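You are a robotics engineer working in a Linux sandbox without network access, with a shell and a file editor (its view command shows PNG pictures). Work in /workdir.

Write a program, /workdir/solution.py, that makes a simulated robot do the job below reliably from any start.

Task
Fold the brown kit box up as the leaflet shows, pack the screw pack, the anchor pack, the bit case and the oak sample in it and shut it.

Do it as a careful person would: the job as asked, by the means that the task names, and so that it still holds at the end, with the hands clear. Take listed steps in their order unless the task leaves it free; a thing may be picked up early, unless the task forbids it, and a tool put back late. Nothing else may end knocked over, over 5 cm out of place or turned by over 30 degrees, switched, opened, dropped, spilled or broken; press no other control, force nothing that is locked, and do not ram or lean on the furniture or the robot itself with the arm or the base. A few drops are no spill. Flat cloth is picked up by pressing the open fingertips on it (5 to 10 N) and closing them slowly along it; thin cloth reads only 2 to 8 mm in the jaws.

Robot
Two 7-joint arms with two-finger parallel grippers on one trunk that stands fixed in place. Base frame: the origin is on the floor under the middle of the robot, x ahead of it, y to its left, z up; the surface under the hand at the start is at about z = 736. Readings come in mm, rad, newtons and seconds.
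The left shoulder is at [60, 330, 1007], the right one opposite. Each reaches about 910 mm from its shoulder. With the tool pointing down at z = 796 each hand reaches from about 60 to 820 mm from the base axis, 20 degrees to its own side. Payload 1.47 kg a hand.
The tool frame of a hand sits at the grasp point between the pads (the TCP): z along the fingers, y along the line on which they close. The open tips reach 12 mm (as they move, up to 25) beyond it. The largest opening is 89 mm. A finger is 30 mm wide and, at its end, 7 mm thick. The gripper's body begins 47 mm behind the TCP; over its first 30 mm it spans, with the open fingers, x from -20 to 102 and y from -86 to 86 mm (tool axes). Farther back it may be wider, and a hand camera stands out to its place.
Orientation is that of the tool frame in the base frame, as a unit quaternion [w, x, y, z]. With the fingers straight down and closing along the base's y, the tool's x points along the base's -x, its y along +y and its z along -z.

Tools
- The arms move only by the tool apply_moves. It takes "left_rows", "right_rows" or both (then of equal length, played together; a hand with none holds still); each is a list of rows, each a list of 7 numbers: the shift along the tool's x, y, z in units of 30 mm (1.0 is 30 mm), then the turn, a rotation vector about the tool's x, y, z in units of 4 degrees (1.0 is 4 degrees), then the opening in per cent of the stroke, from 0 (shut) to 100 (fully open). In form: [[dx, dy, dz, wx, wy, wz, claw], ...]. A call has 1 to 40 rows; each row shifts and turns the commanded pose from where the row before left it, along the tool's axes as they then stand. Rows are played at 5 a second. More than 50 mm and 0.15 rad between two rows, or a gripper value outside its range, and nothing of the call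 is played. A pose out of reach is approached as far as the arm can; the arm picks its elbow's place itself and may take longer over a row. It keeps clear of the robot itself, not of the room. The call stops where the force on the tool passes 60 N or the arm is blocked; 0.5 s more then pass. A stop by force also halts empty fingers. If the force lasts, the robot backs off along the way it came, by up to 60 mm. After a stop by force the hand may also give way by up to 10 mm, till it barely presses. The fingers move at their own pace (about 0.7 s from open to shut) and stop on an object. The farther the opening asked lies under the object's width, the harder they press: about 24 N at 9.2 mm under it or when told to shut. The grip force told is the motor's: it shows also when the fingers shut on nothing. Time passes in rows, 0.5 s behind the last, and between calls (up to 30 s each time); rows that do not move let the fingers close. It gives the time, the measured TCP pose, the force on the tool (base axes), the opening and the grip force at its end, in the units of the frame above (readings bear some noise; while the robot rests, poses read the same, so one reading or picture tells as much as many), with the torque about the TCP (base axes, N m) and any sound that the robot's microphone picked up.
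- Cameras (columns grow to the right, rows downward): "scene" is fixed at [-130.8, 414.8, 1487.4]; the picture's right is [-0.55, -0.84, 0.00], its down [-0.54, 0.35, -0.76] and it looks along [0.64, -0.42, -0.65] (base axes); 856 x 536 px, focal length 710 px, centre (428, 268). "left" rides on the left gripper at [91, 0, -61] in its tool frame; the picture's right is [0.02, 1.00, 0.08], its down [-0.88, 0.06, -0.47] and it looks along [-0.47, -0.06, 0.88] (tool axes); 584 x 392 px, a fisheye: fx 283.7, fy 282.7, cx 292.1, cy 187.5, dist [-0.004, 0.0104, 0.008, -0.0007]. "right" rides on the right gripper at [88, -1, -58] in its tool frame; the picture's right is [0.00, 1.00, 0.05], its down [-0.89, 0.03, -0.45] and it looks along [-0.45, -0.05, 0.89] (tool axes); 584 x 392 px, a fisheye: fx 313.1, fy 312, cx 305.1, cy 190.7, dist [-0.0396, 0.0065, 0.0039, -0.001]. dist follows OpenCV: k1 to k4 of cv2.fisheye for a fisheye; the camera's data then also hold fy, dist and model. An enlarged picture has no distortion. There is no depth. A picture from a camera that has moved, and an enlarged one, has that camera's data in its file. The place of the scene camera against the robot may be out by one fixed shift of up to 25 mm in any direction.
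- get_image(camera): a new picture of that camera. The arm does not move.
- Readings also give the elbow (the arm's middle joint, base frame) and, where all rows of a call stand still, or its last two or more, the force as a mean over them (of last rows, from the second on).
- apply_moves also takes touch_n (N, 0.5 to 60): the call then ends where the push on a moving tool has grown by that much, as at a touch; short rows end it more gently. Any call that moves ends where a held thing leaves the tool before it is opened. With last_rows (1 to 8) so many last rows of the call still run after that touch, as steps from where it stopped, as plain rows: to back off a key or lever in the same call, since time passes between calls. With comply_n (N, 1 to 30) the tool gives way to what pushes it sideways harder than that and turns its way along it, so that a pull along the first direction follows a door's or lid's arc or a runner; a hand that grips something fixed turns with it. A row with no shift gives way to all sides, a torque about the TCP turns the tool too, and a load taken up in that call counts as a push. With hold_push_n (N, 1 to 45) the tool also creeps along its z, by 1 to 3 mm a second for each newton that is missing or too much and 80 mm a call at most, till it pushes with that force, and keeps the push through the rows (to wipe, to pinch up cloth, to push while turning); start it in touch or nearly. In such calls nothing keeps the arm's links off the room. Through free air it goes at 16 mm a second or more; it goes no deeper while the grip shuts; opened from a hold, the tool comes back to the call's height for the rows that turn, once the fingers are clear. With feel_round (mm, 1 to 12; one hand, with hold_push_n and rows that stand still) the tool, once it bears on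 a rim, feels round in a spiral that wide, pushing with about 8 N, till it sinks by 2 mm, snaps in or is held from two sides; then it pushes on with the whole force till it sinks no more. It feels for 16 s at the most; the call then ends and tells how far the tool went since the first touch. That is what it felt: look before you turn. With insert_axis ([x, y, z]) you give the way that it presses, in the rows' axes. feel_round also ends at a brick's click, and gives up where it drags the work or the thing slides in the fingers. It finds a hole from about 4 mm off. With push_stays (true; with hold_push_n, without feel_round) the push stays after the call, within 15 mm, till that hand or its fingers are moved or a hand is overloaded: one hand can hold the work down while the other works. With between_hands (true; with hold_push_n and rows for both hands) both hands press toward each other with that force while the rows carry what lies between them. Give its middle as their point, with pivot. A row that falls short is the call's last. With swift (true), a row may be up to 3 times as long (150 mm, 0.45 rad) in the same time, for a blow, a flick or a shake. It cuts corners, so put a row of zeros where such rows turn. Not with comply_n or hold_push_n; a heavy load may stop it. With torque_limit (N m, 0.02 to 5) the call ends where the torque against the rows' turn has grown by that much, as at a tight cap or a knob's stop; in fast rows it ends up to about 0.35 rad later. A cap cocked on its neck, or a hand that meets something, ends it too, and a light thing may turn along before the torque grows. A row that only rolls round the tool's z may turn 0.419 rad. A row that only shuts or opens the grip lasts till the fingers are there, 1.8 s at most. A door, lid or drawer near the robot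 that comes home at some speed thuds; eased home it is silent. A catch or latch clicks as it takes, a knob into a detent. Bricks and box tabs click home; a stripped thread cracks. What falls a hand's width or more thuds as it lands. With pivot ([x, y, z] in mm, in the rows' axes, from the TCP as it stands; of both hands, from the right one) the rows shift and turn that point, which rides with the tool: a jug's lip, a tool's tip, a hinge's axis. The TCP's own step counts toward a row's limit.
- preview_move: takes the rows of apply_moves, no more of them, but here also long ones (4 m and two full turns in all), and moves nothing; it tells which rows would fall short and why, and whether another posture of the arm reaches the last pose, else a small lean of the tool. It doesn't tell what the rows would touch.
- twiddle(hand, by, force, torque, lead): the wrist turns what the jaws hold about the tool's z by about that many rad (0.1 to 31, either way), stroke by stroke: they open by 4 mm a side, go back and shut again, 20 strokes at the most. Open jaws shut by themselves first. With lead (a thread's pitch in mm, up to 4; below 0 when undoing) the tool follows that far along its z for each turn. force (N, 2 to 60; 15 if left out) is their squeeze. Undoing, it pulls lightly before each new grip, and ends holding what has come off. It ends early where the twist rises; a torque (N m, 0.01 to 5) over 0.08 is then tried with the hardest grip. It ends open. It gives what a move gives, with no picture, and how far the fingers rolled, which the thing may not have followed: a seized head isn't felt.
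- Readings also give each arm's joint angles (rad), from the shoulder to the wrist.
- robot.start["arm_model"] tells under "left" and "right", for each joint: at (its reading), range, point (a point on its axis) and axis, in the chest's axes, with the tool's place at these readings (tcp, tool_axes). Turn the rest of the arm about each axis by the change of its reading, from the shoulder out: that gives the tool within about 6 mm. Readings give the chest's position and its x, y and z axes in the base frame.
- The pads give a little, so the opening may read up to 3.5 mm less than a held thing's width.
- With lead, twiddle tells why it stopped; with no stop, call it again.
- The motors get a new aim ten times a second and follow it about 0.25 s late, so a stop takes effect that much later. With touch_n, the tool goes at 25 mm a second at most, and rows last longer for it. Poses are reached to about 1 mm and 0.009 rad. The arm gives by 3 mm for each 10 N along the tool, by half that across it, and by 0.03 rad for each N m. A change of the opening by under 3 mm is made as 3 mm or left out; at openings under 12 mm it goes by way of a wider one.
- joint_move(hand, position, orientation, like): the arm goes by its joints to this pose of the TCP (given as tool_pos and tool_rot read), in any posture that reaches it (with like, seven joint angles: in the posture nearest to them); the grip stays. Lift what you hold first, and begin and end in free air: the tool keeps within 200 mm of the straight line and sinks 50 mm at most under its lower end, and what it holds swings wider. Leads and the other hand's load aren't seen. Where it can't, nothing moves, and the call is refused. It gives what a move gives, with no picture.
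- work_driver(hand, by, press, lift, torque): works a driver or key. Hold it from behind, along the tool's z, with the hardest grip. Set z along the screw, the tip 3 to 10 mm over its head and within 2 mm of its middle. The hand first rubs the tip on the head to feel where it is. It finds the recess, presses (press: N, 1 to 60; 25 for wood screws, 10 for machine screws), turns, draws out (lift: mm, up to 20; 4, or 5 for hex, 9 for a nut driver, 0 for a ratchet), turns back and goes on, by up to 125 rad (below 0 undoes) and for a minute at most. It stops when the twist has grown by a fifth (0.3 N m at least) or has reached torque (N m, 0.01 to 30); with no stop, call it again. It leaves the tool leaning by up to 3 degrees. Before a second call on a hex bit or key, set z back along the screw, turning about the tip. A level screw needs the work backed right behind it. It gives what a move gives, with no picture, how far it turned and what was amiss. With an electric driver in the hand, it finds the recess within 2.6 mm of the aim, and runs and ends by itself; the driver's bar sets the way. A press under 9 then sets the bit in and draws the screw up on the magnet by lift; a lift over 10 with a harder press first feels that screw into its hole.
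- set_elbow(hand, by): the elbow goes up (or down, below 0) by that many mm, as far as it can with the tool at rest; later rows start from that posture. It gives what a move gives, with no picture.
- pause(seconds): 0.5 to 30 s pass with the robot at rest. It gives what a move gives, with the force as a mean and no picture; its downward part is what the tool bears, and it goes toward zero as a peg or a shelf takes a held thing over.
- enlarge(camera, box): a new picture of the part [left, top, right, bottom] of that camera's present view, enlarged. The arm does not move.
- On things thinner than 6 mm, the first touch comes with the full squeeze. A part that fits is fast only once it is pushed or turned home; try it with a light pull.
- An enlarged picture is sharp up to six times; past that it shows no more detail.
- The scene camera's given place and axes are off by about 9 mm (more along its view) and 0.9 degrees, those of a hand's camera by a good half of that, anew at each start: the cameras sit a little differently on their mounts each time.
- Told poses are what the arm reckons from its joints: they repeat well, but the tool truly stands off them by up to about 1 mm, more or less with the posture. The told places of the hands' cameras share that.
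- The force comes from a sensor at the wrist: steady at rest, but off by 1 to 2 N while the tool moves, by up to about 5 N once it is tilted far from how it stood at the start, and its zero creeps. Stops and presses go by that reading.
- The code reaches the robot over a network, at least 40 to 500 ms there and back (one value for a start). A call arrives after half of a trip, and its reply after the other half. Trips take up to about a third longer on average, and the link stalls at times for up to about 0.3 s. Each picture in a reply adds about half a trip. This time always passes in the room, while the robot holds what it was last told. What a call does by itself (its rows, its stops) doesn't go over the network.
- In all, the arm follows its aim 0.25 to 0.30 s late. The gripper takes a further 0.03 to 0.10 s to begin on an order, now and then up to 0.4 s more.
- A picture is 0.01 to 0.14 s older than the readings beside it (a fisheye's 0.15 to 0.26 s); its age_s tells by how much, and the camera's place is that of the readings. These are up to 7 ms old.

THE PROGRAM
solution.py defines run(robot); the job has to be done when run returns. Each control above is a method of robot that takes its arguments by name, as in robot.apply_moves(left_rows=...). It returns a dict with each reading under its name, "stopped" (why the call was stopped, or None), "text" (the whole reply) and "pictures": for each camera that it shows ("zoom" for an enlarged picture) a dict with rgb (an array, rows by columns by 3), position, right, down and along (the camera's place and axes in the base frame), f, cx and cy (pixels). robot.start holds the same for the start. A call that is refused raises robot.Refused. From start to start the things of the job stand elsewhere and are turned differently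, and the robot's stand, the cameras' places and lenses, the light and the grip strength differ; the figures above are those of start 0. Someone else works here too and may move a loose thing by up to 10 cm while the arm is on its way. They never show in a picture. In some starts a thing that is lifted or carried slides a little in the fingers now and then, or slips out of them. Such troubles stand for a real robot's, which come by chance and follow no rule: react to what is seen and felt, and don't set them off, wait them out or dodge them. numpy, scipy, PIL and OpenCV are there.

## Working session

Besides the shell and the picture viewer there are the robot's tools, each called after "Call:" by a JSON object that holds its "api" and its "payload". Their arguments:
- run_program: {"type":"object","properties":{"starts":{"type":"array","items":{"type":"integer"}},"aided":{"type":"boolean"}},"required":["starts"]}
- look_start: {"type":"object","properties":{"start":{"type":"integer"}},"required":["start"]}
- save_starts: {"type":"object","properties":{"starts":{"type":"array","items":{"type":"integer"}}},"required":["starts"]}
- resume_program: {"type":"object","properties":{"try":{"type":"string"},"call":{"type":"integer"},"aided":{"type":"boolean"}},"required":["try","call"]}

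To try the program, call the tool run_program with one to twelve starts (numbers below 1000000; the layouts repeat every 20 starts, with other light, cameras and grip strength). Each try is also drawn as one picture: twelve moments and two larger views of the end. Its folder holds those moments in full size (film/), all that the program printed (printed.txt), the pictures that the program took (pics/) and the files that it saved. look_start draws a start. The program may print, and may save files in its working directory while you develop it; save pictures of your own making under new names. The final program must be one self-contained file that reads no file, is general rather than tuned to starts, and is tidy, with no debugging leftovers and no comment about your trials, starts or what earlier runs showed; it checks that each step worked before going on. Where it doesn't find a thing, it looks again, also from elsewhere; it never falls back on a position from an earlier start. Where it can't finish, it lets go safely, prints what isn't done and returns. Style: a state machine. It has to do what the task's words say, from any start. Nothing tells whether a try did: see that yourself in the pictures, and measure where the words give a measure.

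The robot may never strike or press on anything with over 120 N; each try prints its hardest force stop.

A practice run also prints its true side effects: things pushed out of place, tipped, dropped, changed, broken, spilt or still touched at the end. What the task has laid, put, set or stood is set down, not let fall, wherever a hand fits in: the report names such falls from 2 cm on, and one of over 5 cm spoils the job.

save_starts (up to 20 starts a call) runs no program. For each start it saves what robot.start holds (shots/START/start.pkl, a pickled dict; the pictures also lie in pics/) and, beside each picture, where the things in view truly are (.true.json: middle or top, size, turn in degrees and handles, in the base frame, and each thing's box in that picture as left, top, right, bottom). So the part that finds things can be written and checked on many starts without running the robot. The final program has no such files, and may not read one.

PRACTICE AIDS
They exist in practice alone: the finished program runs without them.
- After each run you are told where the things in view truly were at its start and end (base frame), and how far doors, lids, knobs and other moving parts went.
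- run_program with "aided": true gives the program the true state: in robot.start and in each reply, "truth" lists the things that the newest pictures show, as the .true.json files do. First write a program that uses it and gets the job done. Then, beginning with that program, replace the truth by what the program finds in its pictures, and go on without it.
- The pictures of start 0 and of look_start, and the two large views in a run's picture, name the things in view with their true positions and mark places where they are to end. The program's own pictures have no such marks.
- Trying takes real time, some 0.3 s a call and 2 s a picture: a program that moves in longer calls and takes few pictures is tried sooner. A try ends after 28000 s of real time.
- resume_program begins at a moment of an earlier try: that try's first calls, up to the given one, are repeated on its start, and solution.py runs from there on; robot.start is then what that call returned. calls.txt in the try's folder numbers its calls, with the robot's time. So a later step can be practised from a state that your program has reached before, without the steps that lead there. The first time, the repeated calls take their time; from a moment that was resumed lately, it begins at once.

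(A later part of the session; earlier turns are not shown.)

```bash
cd /workdir && cat src/d_robot.py
```

```text
# ---------------------------------------------------------------- moving

STROKE = 0.888
WRIST_TO_TCP, WRIST_OFFSET, ARM_LENGTH = 247, 76, 649

Goal = namedtuple('Goal', 'frame claw', defaults=(None, None))


def tip_length(opening):
    """How far the fingertips reach beyond the TCP at this opening."""
    return 25.3 - 0.00266 * (opening - 19) ** 2


def pointing(camera, lean=(0, 0)):
    """Tool axes: fingers down, the camera on the given side, the wrist leaning along `lean` by its length."""
    side, lean = unit(vec(*camera)), vec(*lean)
    axes = np.column_stack([side, np.cross(side, Z), -Z])
    return turn(np.cross(Z, lean), norm(lean)) @ axes if norm(lean) > 1e-6 else axes


def tool_at(tip, axes, claw=0, pad=None):
    """The goal with the point between the fingertips at `tip`, or else the end of the pad on the side `pad`."""
    origin = vec(*tip) - axes[:, 2] * tip_length(claw * STROKE)
    if pad is not None:
        origin -= axes[:, 1] * np.sign(axes[:, 1] @ pad) * claw * STROKE / 2
    return Goal(Frame(origin, axes), claw)


SHUT_FINGERS = np.array([(x, y * (4.5 + 0.06 * z), -z) for x in (-15, 15) for y in SIDES for z in range(44)])


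def against(crease, along, normal, axes, radius, length):
    """The goal with the shut fingers against the back of a panel of this length, their tip `radius` from its crease."""
    a, b = (SHUT_FINGERS @ axes.T @ np.column_stack([along, normal])).T
    tips = SHUT_FINGERS[:, 2] == 0
    shift = radius - a[tips][np.argmax(b[tips])]
    return tool_at(crease + along * shift - normal * (b[a + shift < length].max() + CARD / 2), axes)


class Link:
    """The robot's controls, its newest readings and the cameras' mounts."""

    def __init__(self, robot):
        self.robot = robot
        self.readings = dict(robot.start)
        self.mounts = {camera: np.zeros(6) for camera in ('left', 'right', 'scene')}
        self.clicks = 0

    def call(self, control, **arguments):
        try:
            reply = getattr(self.robot, control)(**arguments)
        except self.robot.Refused as refusal:
            raise Trouble(f'the robot refused a move ({refusal})')
        self.readings.update(reply)
        self.clicks += sum(line.count('click') for line in reply['text'].split('\n') if line.startswith('heard'))
        return reply

    def look(self, camera):
        return View(camera, self.call('get_image', camera=camera)['pictures'][camera], self.mounts[camera])

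    def move(self, paths, step=20, swing=7, wait=0, **options):
        """Take each hand through its goals, in step with the other.  Tells whether a touch ended the move."""
        rows, stages = {hand: [] for hand in paths}, []
        now = {hand: Goal(hand.pose, hand.claw) for hand in paths}
        for stage, goals in enumerate(zip(*paths.values())):
            goals = {hand: Goal(goal.frame or now[hand].frame, now[hand].claw if goal.claw is None else goal.claw)
                     for hand, goal in zip(paths, goals)}
            changes = {hand: now[hand].frame.inverse() * goals[hand].frame for hand in paths}
            turns = {hand: Rotation.from_matrix(changes[hand].axes).as_rotvec() for hand in paths}
            count = int(max(max(norm(changes[hand].origin) / step, np.degrees(norm(turns[hand])) / swing)
                            for hand in paths)) + 1
            for hand in paths:
                for i in range(count):
                    shift = changes[hand].origin @ cv2.Rodrigues(turns[hand] * i / count)[0] / count
                    claw = np.interp(i + 1, (0, count), (now[hand].claw, goals[hand].claw))
                    rows[hand].append([*shift / 30, *np.degrees(turns[hand]) / count / 4, np.clip(claw, 0, 100)])
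            stages += [stage] * count
            now = goals
        for hand in paths:
            rows[hand] = np.array(rows[hand] + [[0] * 6 + [now[hand].claw]] * wait, float).tolist()

        for first in range(0, len(stages) + wait, 40):
            reply = self.call('apply_moves', **{f'{hand.name}_rows': rows[hand][first:first + 40] for hand in paths}, **options)
            stop, row = reply['stopped'], re.search(r'stopped in row (\d+)', reply['text'])
            last = min(first + (int(row[1]) if stop and row else 40), len(stages) + wait) - 1
            for hand in paths:
                hand.claw = rows[hand][last][6]
            if stop and 'left the tool' in stop:
                stage = stages[last] if last < len(stages) else -1
                return self.move({hand: goals[stage:] for hand, goals in paths.items()}, step, swing, wait, **options)
            if stop and 'as was asked' in stop:
                return True
            if stop:
                raise Trouble(f'a move was stopped ({stop})')
        for hand in paths:
            miss = norm(hand.pose.origin - now[hand].frame.origin)
            if 'hold_push_n' not in options and miss > 16 + 0.5 * norm(hand.force):
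                raise Trouble(f'the {hand.name} hand fell {miss:.0f} mm short')
        return False


class Hand:
    """One arm.  Its goals and directions are given in the frame that `site` returns."""

    def __init__(self, link, name, site):
        self.link, self.name, self.site = link, name, site
        self.side = 1 if name == 'left' else -1
        self.shoulder = vec(60, 330 * self.side, 1007)
        self.claw = float(np.clip(self.width / STROKE, 0, 100))

    @property
    def pose(self):
        w, *xyz = self.link.readings[f'{self.name}_tool_rot']
        return Frame(self.link.readings[f'{self.name}_tool_pos'], Rotation.from_quat([*xyz, w]).as_matrix())

    @property
    def here(self):
        return self.site().inverse() * self.pose

    @property
    def width(self):
        return self.link.readings[f'{self.name}_gripper_width']

    @property
    def force(self):
        return np.asarray(self.link.readings[f'{self.name}_force']) @ self.site().axes

    def tip(self, pad=None):
        return self.here.origin - tool_at((0, 0, 0), self.here.axes, self.width / STROKE, pad).frame.origin

    def shifted(self, *shifts):
        return [Goal(Frame(self.here.origin + vec(*shift), self.here.axes)) for shift in shifts]

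    def placed(self, goals):
        return [Goal(goal.frame and self.site() * goal.frame, goal.claw) for goal in goals]

    def move(self, *goals, **options):
        return self.link.move({self: self.placed(goals)}, **options)

    def jaws(self, claw):
        self.move(Goal(claw=claw))

    def grips(self, thickness):
        return self.claw == 0 and abs(self.width - thickness) < 0.5 * thickness

    def grip_wall(self, tip, axes, thickness):
        """Take hold of an upright wall from above, unless it is held already."""
        if not self.grips(thickness):
            self.travel(tool_at(tip + Z * 95, axes, 50))
            self.move(tool_at(tip, axes, 50), Goal(claw=20), step=25)
            self.jaws(0)
        if not self.grips(thickness):
            raise Trouble('a wall of the box was not gripped')

    def release(self):
        """Open the fingers a little and draw them back."""
        self.jaws(min(100, self.width / STROKE + 27))
        self.move(*self.shifted(-70 * self.here.axes[:, 2]), step=25)

    def touch(self, depth, step=3, force=3):
        """Go down by `depth` at most; tells whether something was met."""
        return self.move(*self.shifted(-Z * depth), step=step, touch_n=force)

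    def push(self, direction, force, *goals, **options):
        self.move(*goals, hold_push_n=force, insert_axis=(direction @ self.here.axes).tolist(), **options)

    @property
    def elbow_swing(self):
        """How far the elbow is from the upright plane through the shoulder and the wrist."""
        arm = self.pose.out(-Z * WRIST_TO_TCP) - self.shoulder
        return (self.link.readings[f'{self.name}_elbow'] - self.shoulder) @ unit(np.cross(Z, arm))

    def raise_elbow(self):
        if abs(self.elbow_swing) > 45:
            self.link.call('set_elbow', hand=self.name, by=150)

    def travel(self, *goals, wait=0):
        """Move through free air, and keep the elbow up and so clear of the other arm."""
        self.move(*goals, step=40, swing=8, wait=wait)
        self.raise_elbow()

    def jump(self, pose):
        """Go to a pose in the room by the joints, ending with the elbow up."""
        heading = bearing(pose.origin - pose.axes[:, 2] * WRIST_TO_TCP - self.shoulder)
        *xyz, w = Rotation.from_matrix(pose.axes).as_quat().tolist()
        posture = [np.radians(heading), 0.2, 0, 1.5, 0, 1.2, np.radians(wrap(heading - bearing(pose.axes[:, 0])))]
        self.link.call('joint_move', hand=self.name, position=pose.origin.tolist(), orientation=[w, *xyz],
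                       like=[float(angle) for angle in posture])

    def reach_left(self, tcp, fingers):
        """How much farther the arm could stretch with the TCP at these places and the fingers along these ways."""
        arm = tcp - fingers * WRIST_TO_TCP - self.shoulder
        along = np.sum(arm * fingers, axis=-1)
        across = np.linalg.norm(np.cross(arm, fingers), axis=-1)
        return ARM_LENGTH - np.hypot(across - WRIST_OFFSET, along)


# What a step asks of the box's place: (hand, goal) to be reached, (x, y, radius) to be clear, (x, y, radius) of table.
Needs = namedtuple('Needs', 'reach clear table', defaults=((), (), ()))


def choose_place(box, table, needs):
    """The box, slid to the nearest place on the table that meets the needs; the same box if it may stay."""
    straight = 180 * round(box['yaw'] / 180)
    yaws = [box['yaw'], *np.arange(straight - 15, straight + 16, 3)]
    now = np.array([box['x'], box['y'], box['yaw']])
    places = np.array([(box['x'] + x, box['y'] + y, yaw)
                       for x in range(-200, 121, 10) for y in range(-150, 151, 15) for yaw in yaws])

    def carried(points, places):
        points, c, s = np.asarray(points, float), cos(places[:, 2:]), sin(places[:, 2:])
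        return np.dstack([places[:, :1] + c * points[:, 0] - s * points[:, 1],
                          places[:, 1:2] + s * points[:, 0] + c * points[:, 1], 0 * c + points[:, 2]])

    def lack(amounts):
        return np.maximum(amounts, 0).max(axis=1) ** 2

    edges = box.edges()
    rim = box.frame.into(np.vstack([edges[:, 0] + t * (edges[:, 1] - edges[:, 0]) for t in np.arange(0, 1, 0.2)]))
    rim = np.unique(np.round(rim[rim[:, 2] < 25] / 5), axis=0) * 5
    travel = np.hypot(*(places[:, :2] - now[:2]).T) + 3 * np.abs(places[:, 2] - now[2])
    cost = 3 * (travel > 0) + travel / 100 + ((places[:, 2] - straight) / 7) ** 2 + ((places[:, 1] + 60 * cos(straight)) / 120) ** 2
    for share in (0.35, 0.7, 1):
        cost += lack(10 * share - table.clearance(carried(rim, now + share * (places - now)))) / 20
    floor = [(s * box['w'] / 2, e * box['d'] / 2, -15) for s in SIDES for e in SIDES]
    for discs, room in ((needs.clear, table.clearance), ([*needs.table, *floor], table.margin)):
        if discs:
            cost += lack(np.array(discs)[:, 2] - room(carried(discs, places))) / 25
    for hand, goal in needs.reach:
        tcp, tips = (carried([goal.frame.out(Z * z)], places) for z in (0, 1))
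        cost += lack(25 - hand.reach_left(tcp + Z * box['z'], tips - tcp)) / 25
    best = np.argmin(cost)
    return box.changed(dict(zip(('x', 'y', 'yaw'), places[best]))) if travel[best] > 0 else box
```

```bash
cd /workdir && sed -n 1,420p src/e_job.py
```

```text
# ---------------------------------------------------------------- the job

EARS = [('ear', s, e) for e in SIDES for s in SIDES]
LID_GRIP = 32
PLACE_DOUBT = {'x': 15, 'y': 15, 'yaw': 5}


class Wall:
    """A wall that is raised about its crease by the pad of a hand's outer finger."""

    def __init__(self, hand, crease, away, camera):
        self.hand, self.crease, self.away, self.camera = hand, crease, away, camera

    def pad(self, out, up, lean=6, claw=100):
        tip = self.crease + self.away * out + Z * up
        return tool_at(tip, pointing(self.camera, self.away * lean), claw, self.away)

    def on(self, angle, radius, lean=8, claw=100):
        """The pad against the outer face of the wall when that stands at this angle."""
        out, up = polar(angle, radius) + polar(angle - 90, CARD / 2)
        return self.pad(out, up + CARD / 2, lean, claw)

    def pinch(self, folds, lengths, claw=0):
        """The fingers along both faces of the last of a chain of panels, which begins with the wall."""
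        out, up = chain(folds, lengths)
        tip = self.crease + self.away * out + Z * (up + CARD / 2)
        return tool_at(tip, pointing(self.camera, self.away * (90 - sum(folds))), claw)

    def fork(self, radius, folds, lengths):
        """One pad on the outer face of the wall, and the other on that of the last of a chain of panels."""
        outer = chain(folds[:1], [radius], CARD / 2)
        span = (chain(folds, lengths, CARD / 2) - outer) * (-1, 1)
        return self.pad(outer[0], outer[1] + CARD / 2, bearing(span), norm(span) / STROKE)

    def arc(self, radius, *angles):
        """Goals that take the pad, from where it is, along an arc like this one."""
        steps = [polar(angle, radius) - polar(angles[0], radius) for angle in angles[1:]]
        return self.hand.shifted(*[self.away * out + Z * up for out, up in steps])

    def pad_distance(self):
        return (self.hand.tip(self.away) - self.crease) @ self.away

    def pry(self, length):
        """Push on the edge of the flat wall and lift it by friction, so that it springs back to just off the table."""
        hand = self.hand
        hand.travel(self.pad(length + 6, 80))
        hand.move(self.pad(length + 6, 7), step=35)
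        for force in (12, 14, 16, 18):
            free = hand.force
            hand.touch(hand.tip(self.away)[2] + 5, step=2)
            inward = -6 * self.away - Z * (1 - (hand.force - free)[2] / 3)
            hand.push(-self.away, force, *hand.shifted(inward / 2, inward), wait=6)
            edge = self.pad_distance()
            hand.move(*self.arc(length, 0, 4, 9, 15, 21, 28, 35, 41), wait=5)
            lifted = norm(hand.force - free) > 1.5
            hand.move(self.pad(edge + 16, length * sin(41)), self.pad(edge + 16, 8), self.pad(edge + 7, 4), step=25)
            if lifted:
                return
        raise Trouble('the edge of the card did not lift')

    def seize(self, length, radius):
        """With the pad under the edge of a flap of this length: lift the flap and grip it `radius` from the crease."""
        hand = self.hand
        hand.move(*[self.on(a, length - 18, lean) for a, lean in ((16, 40), (28, 48), (40, 50))], step=12)
        hand.move(self.on(40, length - 18, 50, 25), self.on(40, radius, 50, 25), self.pinch([40], [radius], 15), step=8)
        hand.jaws(0)
        if not hand.grips(CARD):
            raise Trouble('the card was not gripped')


def polar(angle, radius):
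    return radius * np.array([cos(angle), sin(angle)])


def chain(folds, lengths, outside=0):
    """Where a chain of panels ends, as (out, up) from its first crease; or a point that far outside the end."""
    return sum(map(polar, np.cumsum(folds), lengths)) + polar(sum(folds) - 90, outside)


class Bench:
    """What is known of the table and what lies on it, and the means of looking at the box and holding it."""

    def __init__(self, robot):
        self.link = Link(robot)
        self.box = self.table = self.holder = None
        self.hands = [Hand(self.link, name, self.site) for name in ('left', 'right')]
        self.front_hand, self.back_hand = self.hands
        self.far = -X
        self.things = {}

    def site(self):
        return self.box.frame if self.box else Frame()

    def end(self, hand):
        """The way from the box's middle to this hand's own end of it."""
        return -Y if hand is self.front_hand else Y

    def together(self, paths, **options):
        self.link.move({hand: hand.placed(goals) for hand, goals in paths.items()}, **options)

    def note(self, values):
        self.box = self.box.changed(values)

    def look_with_both(self, x, y, spread, z, camera, lean):
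        """Pictures from both hands, which stand mirrored about y; the arguments are the left hand's, in the room."""
        goals = {hand: [tool_at((x, y + hand.side * spread, z), pointing(*np.multiply((camera, lean), (1, hand.side))))]
                 for hand in self.hands}
        self.link.move(goals, step=40, swing=8, wait=3)
        for hand in self.hands:
            hand.raise_elbow()
        return [self.link.look(hand.name) for hand in self.hands]

    def note_things(self, views):
        sightings = sorted((found for view in views for found in spot_things(view, self.box)), key=lambda found: found[0])
        self.things.update({thing.name: thing for _, thing in sightings})

    def lookout(self, hand, x=0, height=150):
        end = self.end(hand)
        return tool_at(self.far * x + end * 125 + Z * height, pointing(end, end * 8))

    def park(self, hand):
        end = self.end(hand)
        hand.travel(tool_at(end * 260 + Z * 250, pointing(self.far + end)))

    def locate(self, hand, *folds):
        """Look at the box with this hand, and update its place and the angles of the named folds."""
        views, guess = [], self.box
        standing = [name for name in (('side', 1), ('side', -1), *EARS) if 5 < guess[name] and guess['inner'] < 45]
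        doubts = {**PLACE_DOUBT, **{name: 6 for name in (*standing, *folds)}}
        for x, height in ((0, 150), (-70, 200), (40, 170)):
            hand.travel(self.lookout(hand, x, height), wait=2)
            views.append(self.link.look(hand.name))
            guess = climb(guess, views, {'x': 24, 'y': 24, 'yaw': 6, **{name: 20 for name in folds}})
            box, share, spread = fit(guess, views, doubts, (10, 6, 4, 3))
            if share > 0.45 and max(spread['x'], spread['y']) < 1:
                self.box = box
                return views
        raise Trouble('the box was not seen as expected')

    def other(self, hand):
        return self.back_hand if hand is self.front_hand else self.front_hand

    def drag(self, needs):
        """Slide the blank, lightly held between a pad at either end, until its place meets the needs."""
        for _ in range(3):
            place = choose_place(self.box, self.table, needs)
            if place is self.box:
                return
            self.let_go()
            ends = {}
            for hand, panel in ((self.front_hand, 'inner'), (self.back_hand, 'flap')):
                y = self.box.panels()[panel][1][0 if panel == 'inner' else 1, 1]
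                spots = np.array([(x, y, 0) for x in ((0, -15, 15) if panel == 'inner' else (0, -30, 30, -55, 55))])
                finger = [self.box.frame.out(spots + self.end(hand) * 10)]
                room = np.minimum(self.table.clearance(finger), 30) + np.minimum(self.table.margin(finger), 20) / 4
                ends[hand] = Wall(hand, spots[np.argmax(room)], self.end(hand), self.far)
            self.together({hand: [end.pad(6, 90)] for hand, end in ends.items()}, step=40, swing=8)
            for hand in ends:
                hand.raise_elbow()
            self.together({hand: [end.pad(6, 8)] for hand, end in ends.items()}, step=30)
            heights = {hand: hand.tip(end.away)[2] - 0.6 if hand.touch(13, step=2) else 0 for hand, end in ends.items()}
            shift = self.box.frame.into(place.frame.origin)
            stages = [Frame(shift * t, turn(Z, t * (place['yaw'] - self.box['yaw']))) for t in np.linspace(0, 1, 9)]
            way = [(stages[0], 6), *[(stage, -3.5) for stage in stages], (stages[-1], 5)]
            self.together({hand: [Goal(stage * end.pad(out, heights[hand]).frame) for stage, out in way]
                           for hand, end in ends.items()}, step=10)
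            self.box = place
            self.together({hand: hand.shifted(Z * 100) for hand in ends}, step=30)
            self.together({hand: [self.lookout(hand)] for hand in ends}, step=40, swing=8)
            self.back_hand.raise_elbow()
            self.locate(self.front_hand)

    def hold(self, hand):
        """Press the floor of the box on the table with this hand's open fingers."""
        if self.holder is hand:
            return
        self.let_go()
        end = self.end(hand)
        spot, lean, claw = (40, 25, 80) if hand is self.front_hand else (self.box['d'] / 2 - 32, 33, 70)
        if self.box['ear', 1, 1]:
            claw = min(claw, (self.box['w'] - 2 * self.box['h'] - 72) / STROKE)
        above, near = [tool_at(end * spot + Z * z, pointing(end, end * lean), claw) for z in (85, 20)]
        hand.travel(above)
        hand.move(near, step=35)
        if not hand.touch(25, step=4):
            raise Trouble('the floor of the box was not felt')
        hand.push(-Z, 38, wait=7, push_stays=True)
        self.holder = hand
        self.locate(self.other(hand))

    def let_go(self):
        if self.holder:
            self.holder.travel(*self.holder.shifted(Z * 20, Z * 100), self.lookout(self.holder))
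        self.holder = None


class Job(Bench):
    """The states of the job.  Each returns when its result is confirmed, or raises Trouble."""

    def survey(self):
        table_z, self.box = 740, None
        for hand in self.hands:
            hand.jump(tool_at((450, 50 + hand.side * 230, table_z + 270), pointing((0, hand.side))).frame)
        views = self.look_with_both(450, 50, 230, table_z + 270, (0, 1), (0, 0))
        views += self.look_with_both(510, 50, 220, table_z + 220, (1, 0), (-22, 0))
        mounts = [self.link.mounts[hand.name] for hand in self.hands]
        doubts = {**PLACE_DOUBT, 'z': 15, 'w': 15, 'd': 15, 'h': 5}
        box = fit(spot_blank(views, table_z), views, doubts, (16, 16, 10, 6, 4), mounts)[0]
        x, y, z = box.frame.out(Y * 60)
        views += self.look_with_both(min(x, 560), y, 150, z + 130, (0, 1), (0, 10))
        box, share, _ = fit(box, views, doubts, (8, 5, 3, 3), mounts)
        if share < 0.45:
            raise Trouble('the flat box was not found')
        self.box = box
        self.far = X * np.sign(cos(box['yaw']))
        self.front_hand, self.back_hand = self.hands[::-int(self.far[0])]

        hand = self.front_hand
        hand.move(*[tool_at((0, -40, z), pointing(-Y)) for z in (60, 14)], step=30)
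        if not hand.touch(22, step=2):
            raise Trouble('the flat box was not felt')
        felt = box.changed({'z': box['z'] + hand.tip()[2] - CARD})
        hand.travel(*hand.shifted(Z * 30), self.lookout(hand))
        self.box = fit(felt, views, {**doubts, 'z': 0.2}, (4, 3, 3), mounts)[0]
        self.note_things(views)
        self.table = TableMap(views, self.box, self.things.values())

    def side_wall(self, away):
        return Wall(self.front_hand, away * self.box['w'] / 2 - Y * 30, away, -Y)

    def fold_side(self, away):
        w, _, h = self.box.size
        hand, name = self.front_hand, ('side', int(away[0]))
        wall = self.side_wall(away)
        edge = away[0] * (w / 2 + h)
        self.drag(Needs([(hand, wall.pad(h + 16, 80))], [(edge, y, 50) for y in (-50, 0)], [(edge + away[0] * 10, -30, 25)]))
        self.hold(self.back_hand)
        if self.box[name] < 10:
            wall.pry(h)
            free = hand.force
            hand.push(-away, 6, wait=7)
            wall.crease += away * (wall.pad_distance() - (h - 3))
            hand.push(-away, 6, *wall.arc(h, 14, 20, 27, 34, 41, 49, 57, 65), step=10)
        else:
            hand.travel(wall.pad(h + 10, 80), wall.pad(h + 10, 5))
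            free = hand.force
            hand.move(wall.pad(h - 8, 5), *[wall.on(a, h - 10) for a in (20, 40, 60)], step=10)
        hand.move(wall.on(80, h - 10), *[wall.on(a, h - 12) for a in (95, 110, 122, 132)], step=12)
        hand.move(wall.on(134, h - 12), wait=25)
        resisted = norm(hand.force - free) > 1.2
        hand.move(wall.on(110, h - 10), wall.on(80, h - 10), wall.pad(35, h - 5), wall.pad(35, 80))
        if not resisted:
            raise Trouble('a side wall did not fold')
        self.note({name: 78})
        self.locate(hand)

    def fold_far_side(self):
        self.fold_side(self.far)

    def fold_near_side(self):
        self.fold_side(-self.far)

    def fold_ears(self, hand, angle, wait, rest):
        w, d, h = self.box.size
        end = self.end(hand)

        def behind(s, a, radius=36, z=15):
            along, normal = end * cos(a) - s * X * sin(a), end * sin(a) + s * X * cos(a)
            crease = s * X * (w / 2 + 1) + end * (d / 2 - 3)
            tip = crease + radius * along + normal * (CARD / 2 + np.abs(normal) @ (5, 14, 0)) + Z * (z + 7 * max(0, sin(a)))
            return tool_at(tip, pointing(end, 10 * (X * normal[0] + end)))

        self.drag(Needs([(hand, behind(s, -40, 40, 75)) for s in SIDES],
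                        [(self.far[0] * (w / 2 + 40), e * (d / 2 + 35), 45) for e in SIDES] + [(0, -d / 2 - 2 * h - 15, 35)]))
        self.hold(self.other(hand))
        ears = [('ear', s, int(end[1])) for s in SIDES]
        for s, ear in zip(SIDES, ears):
            if self.box[ear] < rest - 25:
                hand.move(behind(s, -40, 40, 75), behind(s, -40, 40), step=40)
                hand.move(*[behind(s, a) for a in (*range(-20, 60, 20), *range(60, angle, 15), angle)], step=15, wait=wait)
                hand.move(*[behind(s, a) for a in (110, 85, 60)], behind(s, 60, z=80))
                self.note({ear: rest})
        self.locate(hand, *ears)
        if min(self.box[ear] for ear in ears) < rest - 25:
            raise Trouble('an ear did not stay folded in')

    def fold_back_ears(self):
        self.fold_ears(self.back_hand, 162, 15, 88)

    def fold_front_ears(self):
        self.fold_ears(self.front_hand, 140, 0, 74)

    def front_wall(self):
        return Wall(self.front_hand, -Y * self.box['d'] / 2, -Y, self.far)

    def crease_inner_wall(self):
        """Fold the inner wall over the flat front wall once, so that it later rolls without bending that wall."""
        self.hold(self.back_hand)
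        hand, wall, h = self.front_hand, self.front_wall(), self.box['h']
        length = 2 * h + 4
        wall.pry(length)
        hand.move(wall.pad(length + 6, 3, 25), wall.pad(length - 12, 3, 25), step=8)
        wall.seize(length, h)
        hand.jaws(8)
        twist = [(30, 15, 0), (20, 35, 0), (14, 55, 0), (10, 75, 1), (8, 92, 3), (8, 108, 5)]
        hand.move(*[wall.pinch((a, fold), (h, beyond), 8) for a, fold, beyond in twist], step=8, wait=5)
        lift = [(15, 85), (30, 65), (45, 52), (60, 45), (70, 42), (55, 50), (42, 50), (30, 50)]
        hand.move(*[wall.pinch(folds, (h, 5), 8) for folds in lift], step=8)
        hand.release()
        self.note({'front': 30, 'top': 52})
        self.locate(hand, 'front', 'top')
        if self.box['top'] < 35:
            raise Trouble('the inner wall did not fold')

    def roll_front_wall(self):
        """Bring the front wall up and the inner wall over the ears, with both side walls held upright; then tuck it in."""
        w, d, h = self.box.size
        hand, wall = self.front_hand, self.front_wall()
        self.let_go()
        self.back_hand.grip_wall(self.far * (w / 2 + 5) + Y * 10 + Z * 22, pointing(Y, Y * 25), CARD)
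        self.back_hand.move(*self.back_hand.shifted(-5 * self.far))
        self.note({('side', int(self.far[0])): 90})
        self.locate(hand, 'front', 'top')

        def corner(a, fold, span, drop, swing=0):
            """One fingertip on the inner wall, and the other lower, toward the near side or swung round to the front."""
            out, up = chain((a, fold), (h, h - 6), CARD / 2)
            way, camera = -self.far * cos(swing) - Y * sin(swing), self.far * sin(swing) - Y * cos(swing)
            tip = -self.far * (w / 2 - 55) - Y * (d / 2 + out + 15) + Z * (up + CARD / 2)
            return tool_at(tip, pointing(camera, way * bearing((span, drop))), np.hypot(span, drop) / STROKE, -way)

        def fork(fold, below, beyond):
            """One pad `below` the front wall's top and the other `beyond` it."""
            return wall.fork(h - below, (90, 90, fold - 90), (h, 6, beyond - 6))

        start = corner(self.box['front'], self.box['top'] - 25, 80, 30)
        hand.travel(Goal(Frame(Z * 50) * start.frame, start.claw), start)
        hand.move(*[corner(a, fold, 80, 30) for a, fold in ((self.box['front'] + 4, 55), (50, 57), (65, 59), (80, 60))], step=12)
        goals = [corner(80, 68, 78, 34), corner(80, 73, 56, 30), corner(82, 85, 55, 22), corner(84, 97, 55, 13),
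                 corner(85, 99, 60, 12), corner(85, 99, 60, -3), *[corner(87, 97, 55, -3, swing) for swing in (30, 60, 90)],
                 corner(90, 94, 45, 12, 90), fork(97, 12, h - 15)]
        goals += [fork(fold, below * (h - 11.5) / 38, h - 11.5) for fold, below in ((110, 13), (125, 19), (140, 25), (150, 30), (160, 32))]
        goals += [wall.pad(CARD / 2 + sin(max(0, -lean)) * (h - 12), 14, lean, claw)
                  for lean, claw in ((-6, 32), (-14, 38), (-14, 33), (-10, 24), (-6, 18), (-2, 12), (1, 11))]
        for goal in goals:
            hand.move(goal, step=6, swing=4)
            if norm(hand.force) > 28:
                raise Trouble('the inner wall jammed')
        rolled = hand.width < 13
        hand.release()
        if not rolled:
            raise Trouble('the inner wall did not roll down')
        self.note({name: 90 for name in ('front', 'top', 'inner', *[n for s in SIDES for n in (('side', s), ('ear', s, -1))])})

    def lock_tabs(self):
        _, d, h = self.box.size
        hand = self.front_hand
        hand.move(*[tool_at((0, WALL_TOP - d / 2, h + z), pointing(self.far)) for z in (35, 12)])
        if not hand.touch(20):
            raise Trouble('the top of the front wall was not felt')
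        hand.push(-Z, 22, wait=6)
        hand.move(*hand.shifted(Z * 45))
        if self.link.clicks < 2:
            raise Trouble('the tabs did not click into their slots')

    def grip_front_wall(self):
        self.front_hand.grip_wall(vec(0, (WALL_TOP - self.box['d']) / 2, 14), pointing(self.far), WALL_TOP + CARD)

    def back_wall(self):
        return Wall(self.back_hand, Y * self.box['d'] / 2, Y, self.far)

    def raise_back_wall(self):
        """Tip the box so that a finger gets under the lid, and raise the back wall by the lid."""
        _, d, h = self.box.size
        front, hand, wall = self.front_hand, self.back_hand, self.back_wall()
        length = 2 * h + d - 19
        if hand.grips(CARD):
            hand.release()
        self.park(hand)
        self.locate(front)
        self.grip_front_wall()
        upright = front.here
        hand.travel(wall.pad(length + 20, 130, 30), wall.pad(length + 20, 40, 40))
        front.move(Goal(about(-Y * (d + CARD) / 2, X, 13) * upright), swing=3)
        hand.move(wall.pad(length - 28, 40, 40))
        front.move(Goal(upright), swing=3)
        wall.seize(length, h + d - LID_GRIP)
        hand.move(*[wall.pinch((a, 7), (h, d - LID_GRIP)) for a in (45, 55, 65, 75, 85, 92)], wait=10)
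        hand.move(*[wall.pinch((a, 10), (h, d - LID_GRIP)) for a in (80, 70, 58, 47)])
        if not hand.grips(CARD):
            raise Trouble('the lid slipped from the fingers')
        self.note({'back': 47, 'lid': 10})

    def wing_path(self, s):
        """Goals that lead the shut fingers to a wing's edge, and goals that fold the wing flat and leave it."""
        w, d, h = self.box.size
        slope = self.box['back'] + self.box['lid']
        out, up = chain((self.box['back'], self.box['lid']), (h, (d + 21) / 2))
        crease, inward = vec(s * (w / 2 - 4.5), d / 2 + out, up + CARD / 2), vec(0, -sin(slope), cos(slope))

        def behind(angle, radius, lean_out, lean_own):
            along, normal = s * X * cos(angle) + inward * sin(angle), inward * cos(angle) - s * X * sin(angle)
            return against(crease, along, normal, pointing(-Y, (s * lean_out, -lean_own)), radius, max(h - 9, radius + 1))

        edge = crease + s * X * (h - 9) - 24 * inward - 8 * np.cross(inward, X)
        approach = [tool_at(tip, pointing(-Y, (s * 14, -22))) for tip in
                    ((s * (w / 2 + 55), 40, 125), edge + s * X * 20, edge + s * X * 8)]
        sweep = [behind(a, h - 20, *lean) for a, *lean in
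                 ((80, 12, 22), (100, 6, 22), (120, 0, 24), (140, 0, 28), (158, 0, 30), (175, 0, 30))]
        leave = [*sweep[-2:1:-1], behind(90, h - 20, 0, 18), behind(70, h + 10, 0, 18),
                 tool_at((s * 120, 20, 135), pointing(-Y, -Y * 20))]
        return approach, [(h - 9) * (s * X * (cos(a) - 1) + inward * sin(a)) for a in range(10, 61, 10)], sweep, leave

    def fold_wings(self):
        hand = self.front_hand
        self.grip_front_wall()
        self.grip_lid()
        far_wing = self.wing_path(self.far[0])
        place = choose_place(self.box, self.table, Needs([(hand, goal) for goal in far_wing[0][:2] + far_wing[2]],
                                                         [(self.far[0] * (self.box['w'] / 2 + 60), y, 20) for y in (40, 170)]))
```

```bash
cd /workdir && sed -n 420,480p src/e_job.py; cat src/z_run.py; cat dev/b dev/s; cat dev/hook.py; cat dev/shut.py
```

```text
                                                         [(self.far[0] * (self.box['w'] / 2 + 60), y, 20) for y in (40, 170)]))
        if place is not self.box:
            grips = {holder: [Goal(holder.here)] for holder in self.hands}
            self.box = place
            self.together(grips, step=15, swing=3)
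        hand.release()
        hand.travel(tool_at((0, -40, 140), pointing(-Y)))
        for s in SIDES:
            if self.box['wing', s] < 75:
                approach, lift, sweep, leave = self.wing_path(s)
                hand.travel(*approach[:2])
                free = hand.force
                hand.push(-s * X, 4, approach[2], wait=7)
                hand.move(*hand.shifted(*lift))
                hand.move(*sweep[:3], step=12)
                hand.move(*sweep[3:], step=12, wait=8)
                resisted = norm(hand.force - free) > 1.5
                hand.move(*leave)
                if not resisted:
                    raise Trouble('a wing of the lid did not fold')
                self.note({('wing', s): 92})

    def grip_lid(self):
        _, d, h = self.box.size
        hand, wall = self.back_hand, self.back_wall()
        if not hand.grips(CARD):
            folds = self.box['back'], self.box['lid']
            hand.travel(wall.pinch(folds, (h, d + 80), 100))
            hand.move(*[wall.pinch(folds, (h, d + by), claw) for by, claw in ((0, 100), (0, 20), (-LID_GRIP, 20))])
            hand.jaws(0)
            if not hand.grips(CARD):
                raise Trouble('the lid was not gripped')
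            hand.move(wall.pinch((47, 10), (h, d - LID_GRIP)))
            self.note({'back': 47, 'lid': 10})

    def fold_flap(self):
        _, d, h = self.box.size
        hand, wall, lengths = self.back_hand, self.back_wall(), (h, d - 10, 6)
        self.grip_front_wall()
        self.grip_lid()
        hand.jaws(15)
        hand.move(wall.pinch((47, 10, 0), lengths, 15))
        hand.jaws(0)
        hand.move(*[wall.pinch(folds, lengths) for folds in ((44, 8, 25), (40, 7, 50), (36, 6, 70), (33, 5, 88))], step=8, wait=3)
        gripped = hand.grips(CARD)
        hand.move(*[wall.pinch(folds, lengths) for folds in ((38, 7, 65), (42, 8, 42))], step=8)
        hand.release()
        self.front_hand.release()
        if not gripped:
            raise Trouble('the flap slipped from the fingers')
        self.note({'back': 41, 'lid': 8, 'flap': 43})
        self.park(hand)
        self.locate(self.front_hand, 'back', 'lid', 'flap', ('wing', 1), ('wing', -1))
    def withdraw(self):
        """Open both hands and lift them clear."""
        for hand in self.hands:
            hand.move(*hand.shifted(Z * max(0, 130 - hand.tip()[2])), step=25)
        self.holder = None


STATES = [
    (Job.survey, 'finding the box'),
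    (Job.fold_far_side, 'folding the far side wall'),
    (Job.fold_near_side, 'folding the near side wall'),
    (Job.fold_back_ears, 'folding the back ears'),
    (Job.fold_front_ears, 'folding the front ears'),
    (Job.crease_inner_wall, 'creasing the inner wall'),
    (Job.roll_front_wall, 'rolling the front wall'),
    (Job.lock_tabs, 'locking the tabs'),
    (Job.raise_back_wall, 'raising the back wall'),
    (Job.fold_wings, "folding the lid's wings"),
    (Job.fold_flap, "folding the lid's flap"),
]
ATTEMPTS = 3


def run(robot):
    job, state, failures = Job(robot), 0, Counter()
    while state < len(STATES):
        try:
            STATES[state][0](job)
            state += 1
        except Trouble as trouble:
            failures[state] += 1
            job.withdraw()
            if failures[state] == ATTEMPTS:
                print(f'Stopped, because {trouble}. Not done: {", ".join(words for _, words in STATES[state:])}.')
                return
#!/usr/bin/env python3
"""dev/b [final] [retry] [stop=state] [from=RUNDIR:state[:first]]"""
import sys,glob,base64,zlib,pickle,os
os.chdir('/workdir'); src=''.join(open(f).read() for f in sorted(glob.glob('src/*.py'))); o={}
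for a in sys.argv[1:]:
    k,_,v=a.partition('='); o[k]=v or True
if 'from' in o:
    d,st,*fi=o['from'].split(':'); d=glob.glob(f'runs/{d}')[0]; raw=open(f'{d}/state_{st}.pkl','rb').read()
    o['first']=fi[0] if fi else st; o['blob']=base64.b64encode(zlib.compress(raw)).decode(); print('resume',d,'call',pickle.loads(raw)[-1])
if 'final' not in o: src+=f'\n_OPT={o!r}\n'+open('dev/hook.py').read()
open('solution.py','w').write(src); compile(src,'s','exec')
#!/bin/bash
# dev/s [run number] [grep pattern]: summary of every start of a run
cd /workdir; n=${1:-$(ls runs | tail -1 | cut -c1-3)}; [ "$n" = . ] && n=$(ls runs | tail -1 | cut -c1-3)
for d in runs/${n}_*; do echo "# $d"; grep -E "${2:-^!!|^== END|Error|File }" $d/log.txt | cut -c1-${3:-220}; done; date


# ======== DEV HOOK
import sys as _sys, pickle as _pickle, base64 as _b64, zlib as _zlib, traceback as _tb
np.set_printoptions(precision=1, suppress=True, linewidth=250)
_log = open('log.txt', 'w'); _T = {}; _S = dict(n=0, ang={}, job=None)
def LOG(*a): _log.write(re.sub(r'\[ ','[',re.sub(' +', ' ', ' '.join(str(x) for x in a))) + '\n'); _log.flush()
def _short(n): return n if n == 'lid' else ''.join(w[0] for w in n.split())
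def _err():
    job, b = _S['job'], _T.get('box')
    if not (job and job.box and b): return ''
    return f"E{job.box.frame.into([*b['centre'][:2], b['foot_top_z'][0]]).round().astype(int)}{wrap(b['yaw'] - job.box['yaw']):.0f}" + (f" t{b['tilt']}" if b['tilt'] else '')
_call = Link.call
def _logged(self, control, **kw):
    try: r = _call(self, control, **kw)
    finally: _S['n'] += 1
    for t in r.get('truth') or []: _T[t['name'].replace('brown kit box', '').strip() or 'box'] = t
    ang = {_short(n): round(t['now']) for n, t in _T.items() if 'now' in t}
    ch = ' '.join(f'{n}={a}' for n, a in sorted(ang.items()) if abs(a - _S['ang'].get(n, 0)) > 1)
    _S['ang'].update({n: a for n, a in ang.items() if abs(a - _S['ang'].get(n, 0)) > 1})
    f = _sys._getframe(1); who = []
    while f:
        if f.f_code.co_name not in ('move', 'push', 'touch', 'jaws', 'together', 'travel', 'raise_elbow', '<dictcomp>', '<listcomp>', 'look'): who.append(f'{f.f_code.co_name}:{f.f_lineno - f.f_code.co_firstlineno}')
        f = f.f_back
    job = _S['job']; txt = ''
    for h in job.hands:
        if h.name + '_rows' in kw: txt += f" {'F' if h is job.front_hand else 'B'} {h.tip()} f{h.force.round().astype(int)} w{h.width:.0f}" + (f' el{h.elbow_swing * -h.side:.0f}' if abs(h.elbow_swing) > 45 else '')
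    if control == 'set_elbow': txt = 'elbow ' + ' '.join(f'{h.elbow_swing * -h.side:.0f}' for h in job.hands)
    rem = [l for l in r['text'].split('\n') if not l.startswith(('time_s', 'left_', 'right_', 'chest', 'left joints', 'right joints')) and 'as was asked' not in l and 'left the tool' not in l] if control == 'apply_moves' else []
    th = ''
    for n in THINGS:
        if n in _T and job.box:
            t = _T[n]; key = (*t['centre'], t['yaw'], t['tilt'])
            if np.abs(np.subtract(key, _S.get(n, key))).max() > 2: th += f" {n[:3]}{job.box.frame.into(t['centre']).round().astype(int)}{wrap(t['yaw'] - job.box['yaw'], 180):.0f}/{t['tilt']}"; _S[n] = key
            _S.setdefault(n, key)
    LOG(_S['n'], who[0], txt or control, ch, _err(), th, ('REM ' + ' '.join(rem)[:150].replace('; the commanded pose is now the measured one', '')) if rem else '')
    return r
Link.call = _logged
_fit = fit
def fit(shape, views, doubts, searches, mounts=()):
    o = _fit(shape, views, doubts, searches, mounts)
    if isinstance(shape, Box):
        LOG(f'  fit share {o[1]:.2f} sp {max(o[2]["x"], o[2]["y"]):.2f} at', np.array([o[0][k] for k in ('x', 'y', 'yaw')]), ' '.join(f"{k if isinstance(k, str) else k[0][0] + ''.join('+-'[i < 0] for i in k[1:])}={o[0][k]:.0f}" for k in doubts if k not in ('x', 'y', 'yaw')))
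        _pickle.dump((shape.values, o[0].values, doubts, [(v.camera, v.lens, v.mount) for v in views], _T), open(f'fit{_S["n"]:03d}.pkl', 'wb'))
    return o
def _save(job, i):
    d = {k: v for k, v in job.__dict__.items() if k not in ('link', 'hands', 'front_hand', 'back_hand', 'holder', 'box', 'table', 'things')}
    t = job.table and {k: v.astype(np.float16) for k, v in job.table.__dict__.items() if k != 'grid'}
    _pickle.dump((d, job.box and job.box.values, t, {n: x.values for n, x in job.things.items()}, job.link.mounts, job.link.clicks, job.front_hand.name, job.holder and job.holder.name, [h.claw for h in job.hands], _S['n']), open(f'state_{i}.pkl', 'wb'))
def _load(job, blob):
    d, box, t, things, mounts, job.link.clicks, front, holder, claws, _S['n'] = _pickle.loads(_zlib.decompress(_b64.b64decode(blob)))
    job.__dict__.update(d); job.box = Box(box); job.link.mounts = mounts; job.things = {n: Thing(n, v) for n, v in things.items()}
    job.table = TableMap.__new__(TableMap); job.table.__dict__.update({k: v.astype(np.float32) for k, v in t.items()}, grid=TopView((100, -650), (1000, 800), box['z'], 4))
    H = {h.name: h for h in job.hands}; job.front_hand = H[front]; job.back_hand = [h for h in job.hands if h.name != front][0]; job.holder = H.get(holder)
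    for h, c in zip(job.hands, claws): h.claw = c
class _Halt(Exception): pass
_Job_init = Job.__init__
def _init(self, robot):
    if 'left_tool_pos' not in robot.start: robot.start.update(robot.pause(seconds=0.5))
    _Job_init(self, robot); _S['job'] = self
    if _OPT.get('blob'): _load(self, _OPT['blob'])
Job.__init__ = _init
def _wrap(fn):
    def state(job):
        name = fn.__name__
        if _OPT.get('first') and not _S.get('began') and name != _OPT['first']: return
        _S['began'] = True
        _save(job, name); LOG(f'== {name} call {_S["n"]} t {job.link.readings["time_s"]:.0f}', _err(), ' '.join(f'{n}={a}' for n, a in sorted(_S['ang'].items())))
        if name == _OPT.get('stop'): raise _Halt
        try: return fn(job)
        except Trouble as t:
            LOG('!! TROUBLE', name, t)
            if not _OPT.get('retry'):
                for c in ('left', 'right'): job.link.look(c)
                raise _Halt
            raise
    state.__name__ = fn.__name__
    return state
STATES = [(_wrap(s[0]), *s[1:]) for s in STATES]
_run = run
def run(robot):
    try: _run(robot)
    except _Halt: pass
    except Exception: LOG('!! CRASH', _tb.format_exc())
    if _S['job']: _save(_S['job'], 'end'); LOG(f'== END call {_S["n"]} t {_S["job"].link.readings["time_s"]:.0f}', _err(), ' '.join(f'{n}={a}' for n, a in sorted(_S['ang'].items())))
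def lidpt(g,H,b,l,f,s,off=1.5):
    # outer face of the lid (s<=L) or flap (s>L)
    lid=Lid(g,H,b,l)
    if s<=lid.L: return lid.o+lid.S*s-lid.N*off
    a=lid.a+f; return lid.o+lid.S*lid.L+(s-lid.L)*np.array([0,cd(a),sd(a)])-off*np.array([0,-sd(a),cd(a)])
def bfork(g,H,l,r1=7,r2=66):
    P1=np.array([0,g.D/2+1.5,1.5+H-r1]); d=lidpt(g,H,90,l,0,r2)-P1
    return g.pad(P1,ori((-1,0),(0,np.degrees(np.arctan2(d[2],-d[1])))),np.linalg.norm(d)/.888,Y)
def shut(g,H):
    F,B,D=g.F,g.Bk,g.D; L=D-10; look=lambda:g.zoom(g.w([0,20,60]),150)
    RF=ori((-1,0),(0,-56))
    g.go(F,g.tp([0,-D/2-40,90],RF,0),g.tp([0,-D/2-20,35],RF,0),g.tp([0,-D/2-5,35],RF,0),step=30,turn=8); g.rep(F,'backstop')
    RB=ori((-1,0),(0,52))
    def push(b,l,c,off=1.5): return g.pad(lidpt(g,H,b,l,0,66,off),RB,c,-Y)
    g.go(B,g.tp([0,D/2+230,200],ori((-1,0),(0,30)),0),g.tp([0,D/2+210,60],RB,0),step=40,turn=8); g.rep(B,'behind')
    g.go(B,g.tp([0,D/2+110,60],RB,0),push(41,8,0,8),push(60,15,20,7)); g.rep(B,'60'); 
    g.go(B,push(78,30,50,5)); g.pic(F); g.rep(B,'78'); look()
    g.go(B,push(88,45,70,3)); g.rep(B,'88')
    g.go(B,bfork(g,H,55),step=8); g.pic(); g.rep(B,'fork55'); look()
    R=ori((-1,0),(0,-45))
    def ft(l,f,r,off=0): return g.tp(lidpt(g,H,90,l,f,L+r,1.5+off+5*abs(sd(l+f-135))),R,0)
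    g.go(F,g.tp([0,-D/2-45,40],RF,0),g.tp([0,-D/2-45,165],R,0),ft(55,43,28,20),step=30); g.rep(F,'above')
    for l,f,r in ((55,43,28),(55,60,28),(56,80,28),(58,100,26),(60,112,23)):
        g.go(F,ft(l,f,r),step=8); g.rep(F,f'{l,f}')
    look()
    for l,f,r in ((67,112,21),(74,110,20),(80,104,20)):
        g.sync(F); g.sync(B); both(g,*[{F:[ft(l,f,r)],B:[bfork(g,H,l)]}[h] for h in('left','right')],step=6,turn=3); g.rep(F,f'{l,f}'); g.rep(B)
    look()
    g.go(F,*g.by(F,[0,-25,5])); g.rep(F,'off')
    for l in (85,90,92): g.go(B,bfork(g,H,l),step=4); g.rep(B,f'{l}')
    g.go(B,*g.by(B,[0,5,5],[0,40,100])); g.take(g.robot.pause(seconds=5)); g.pic(); g.rep(B,'free'); look(); g.pic(F); g.pic(B)
```

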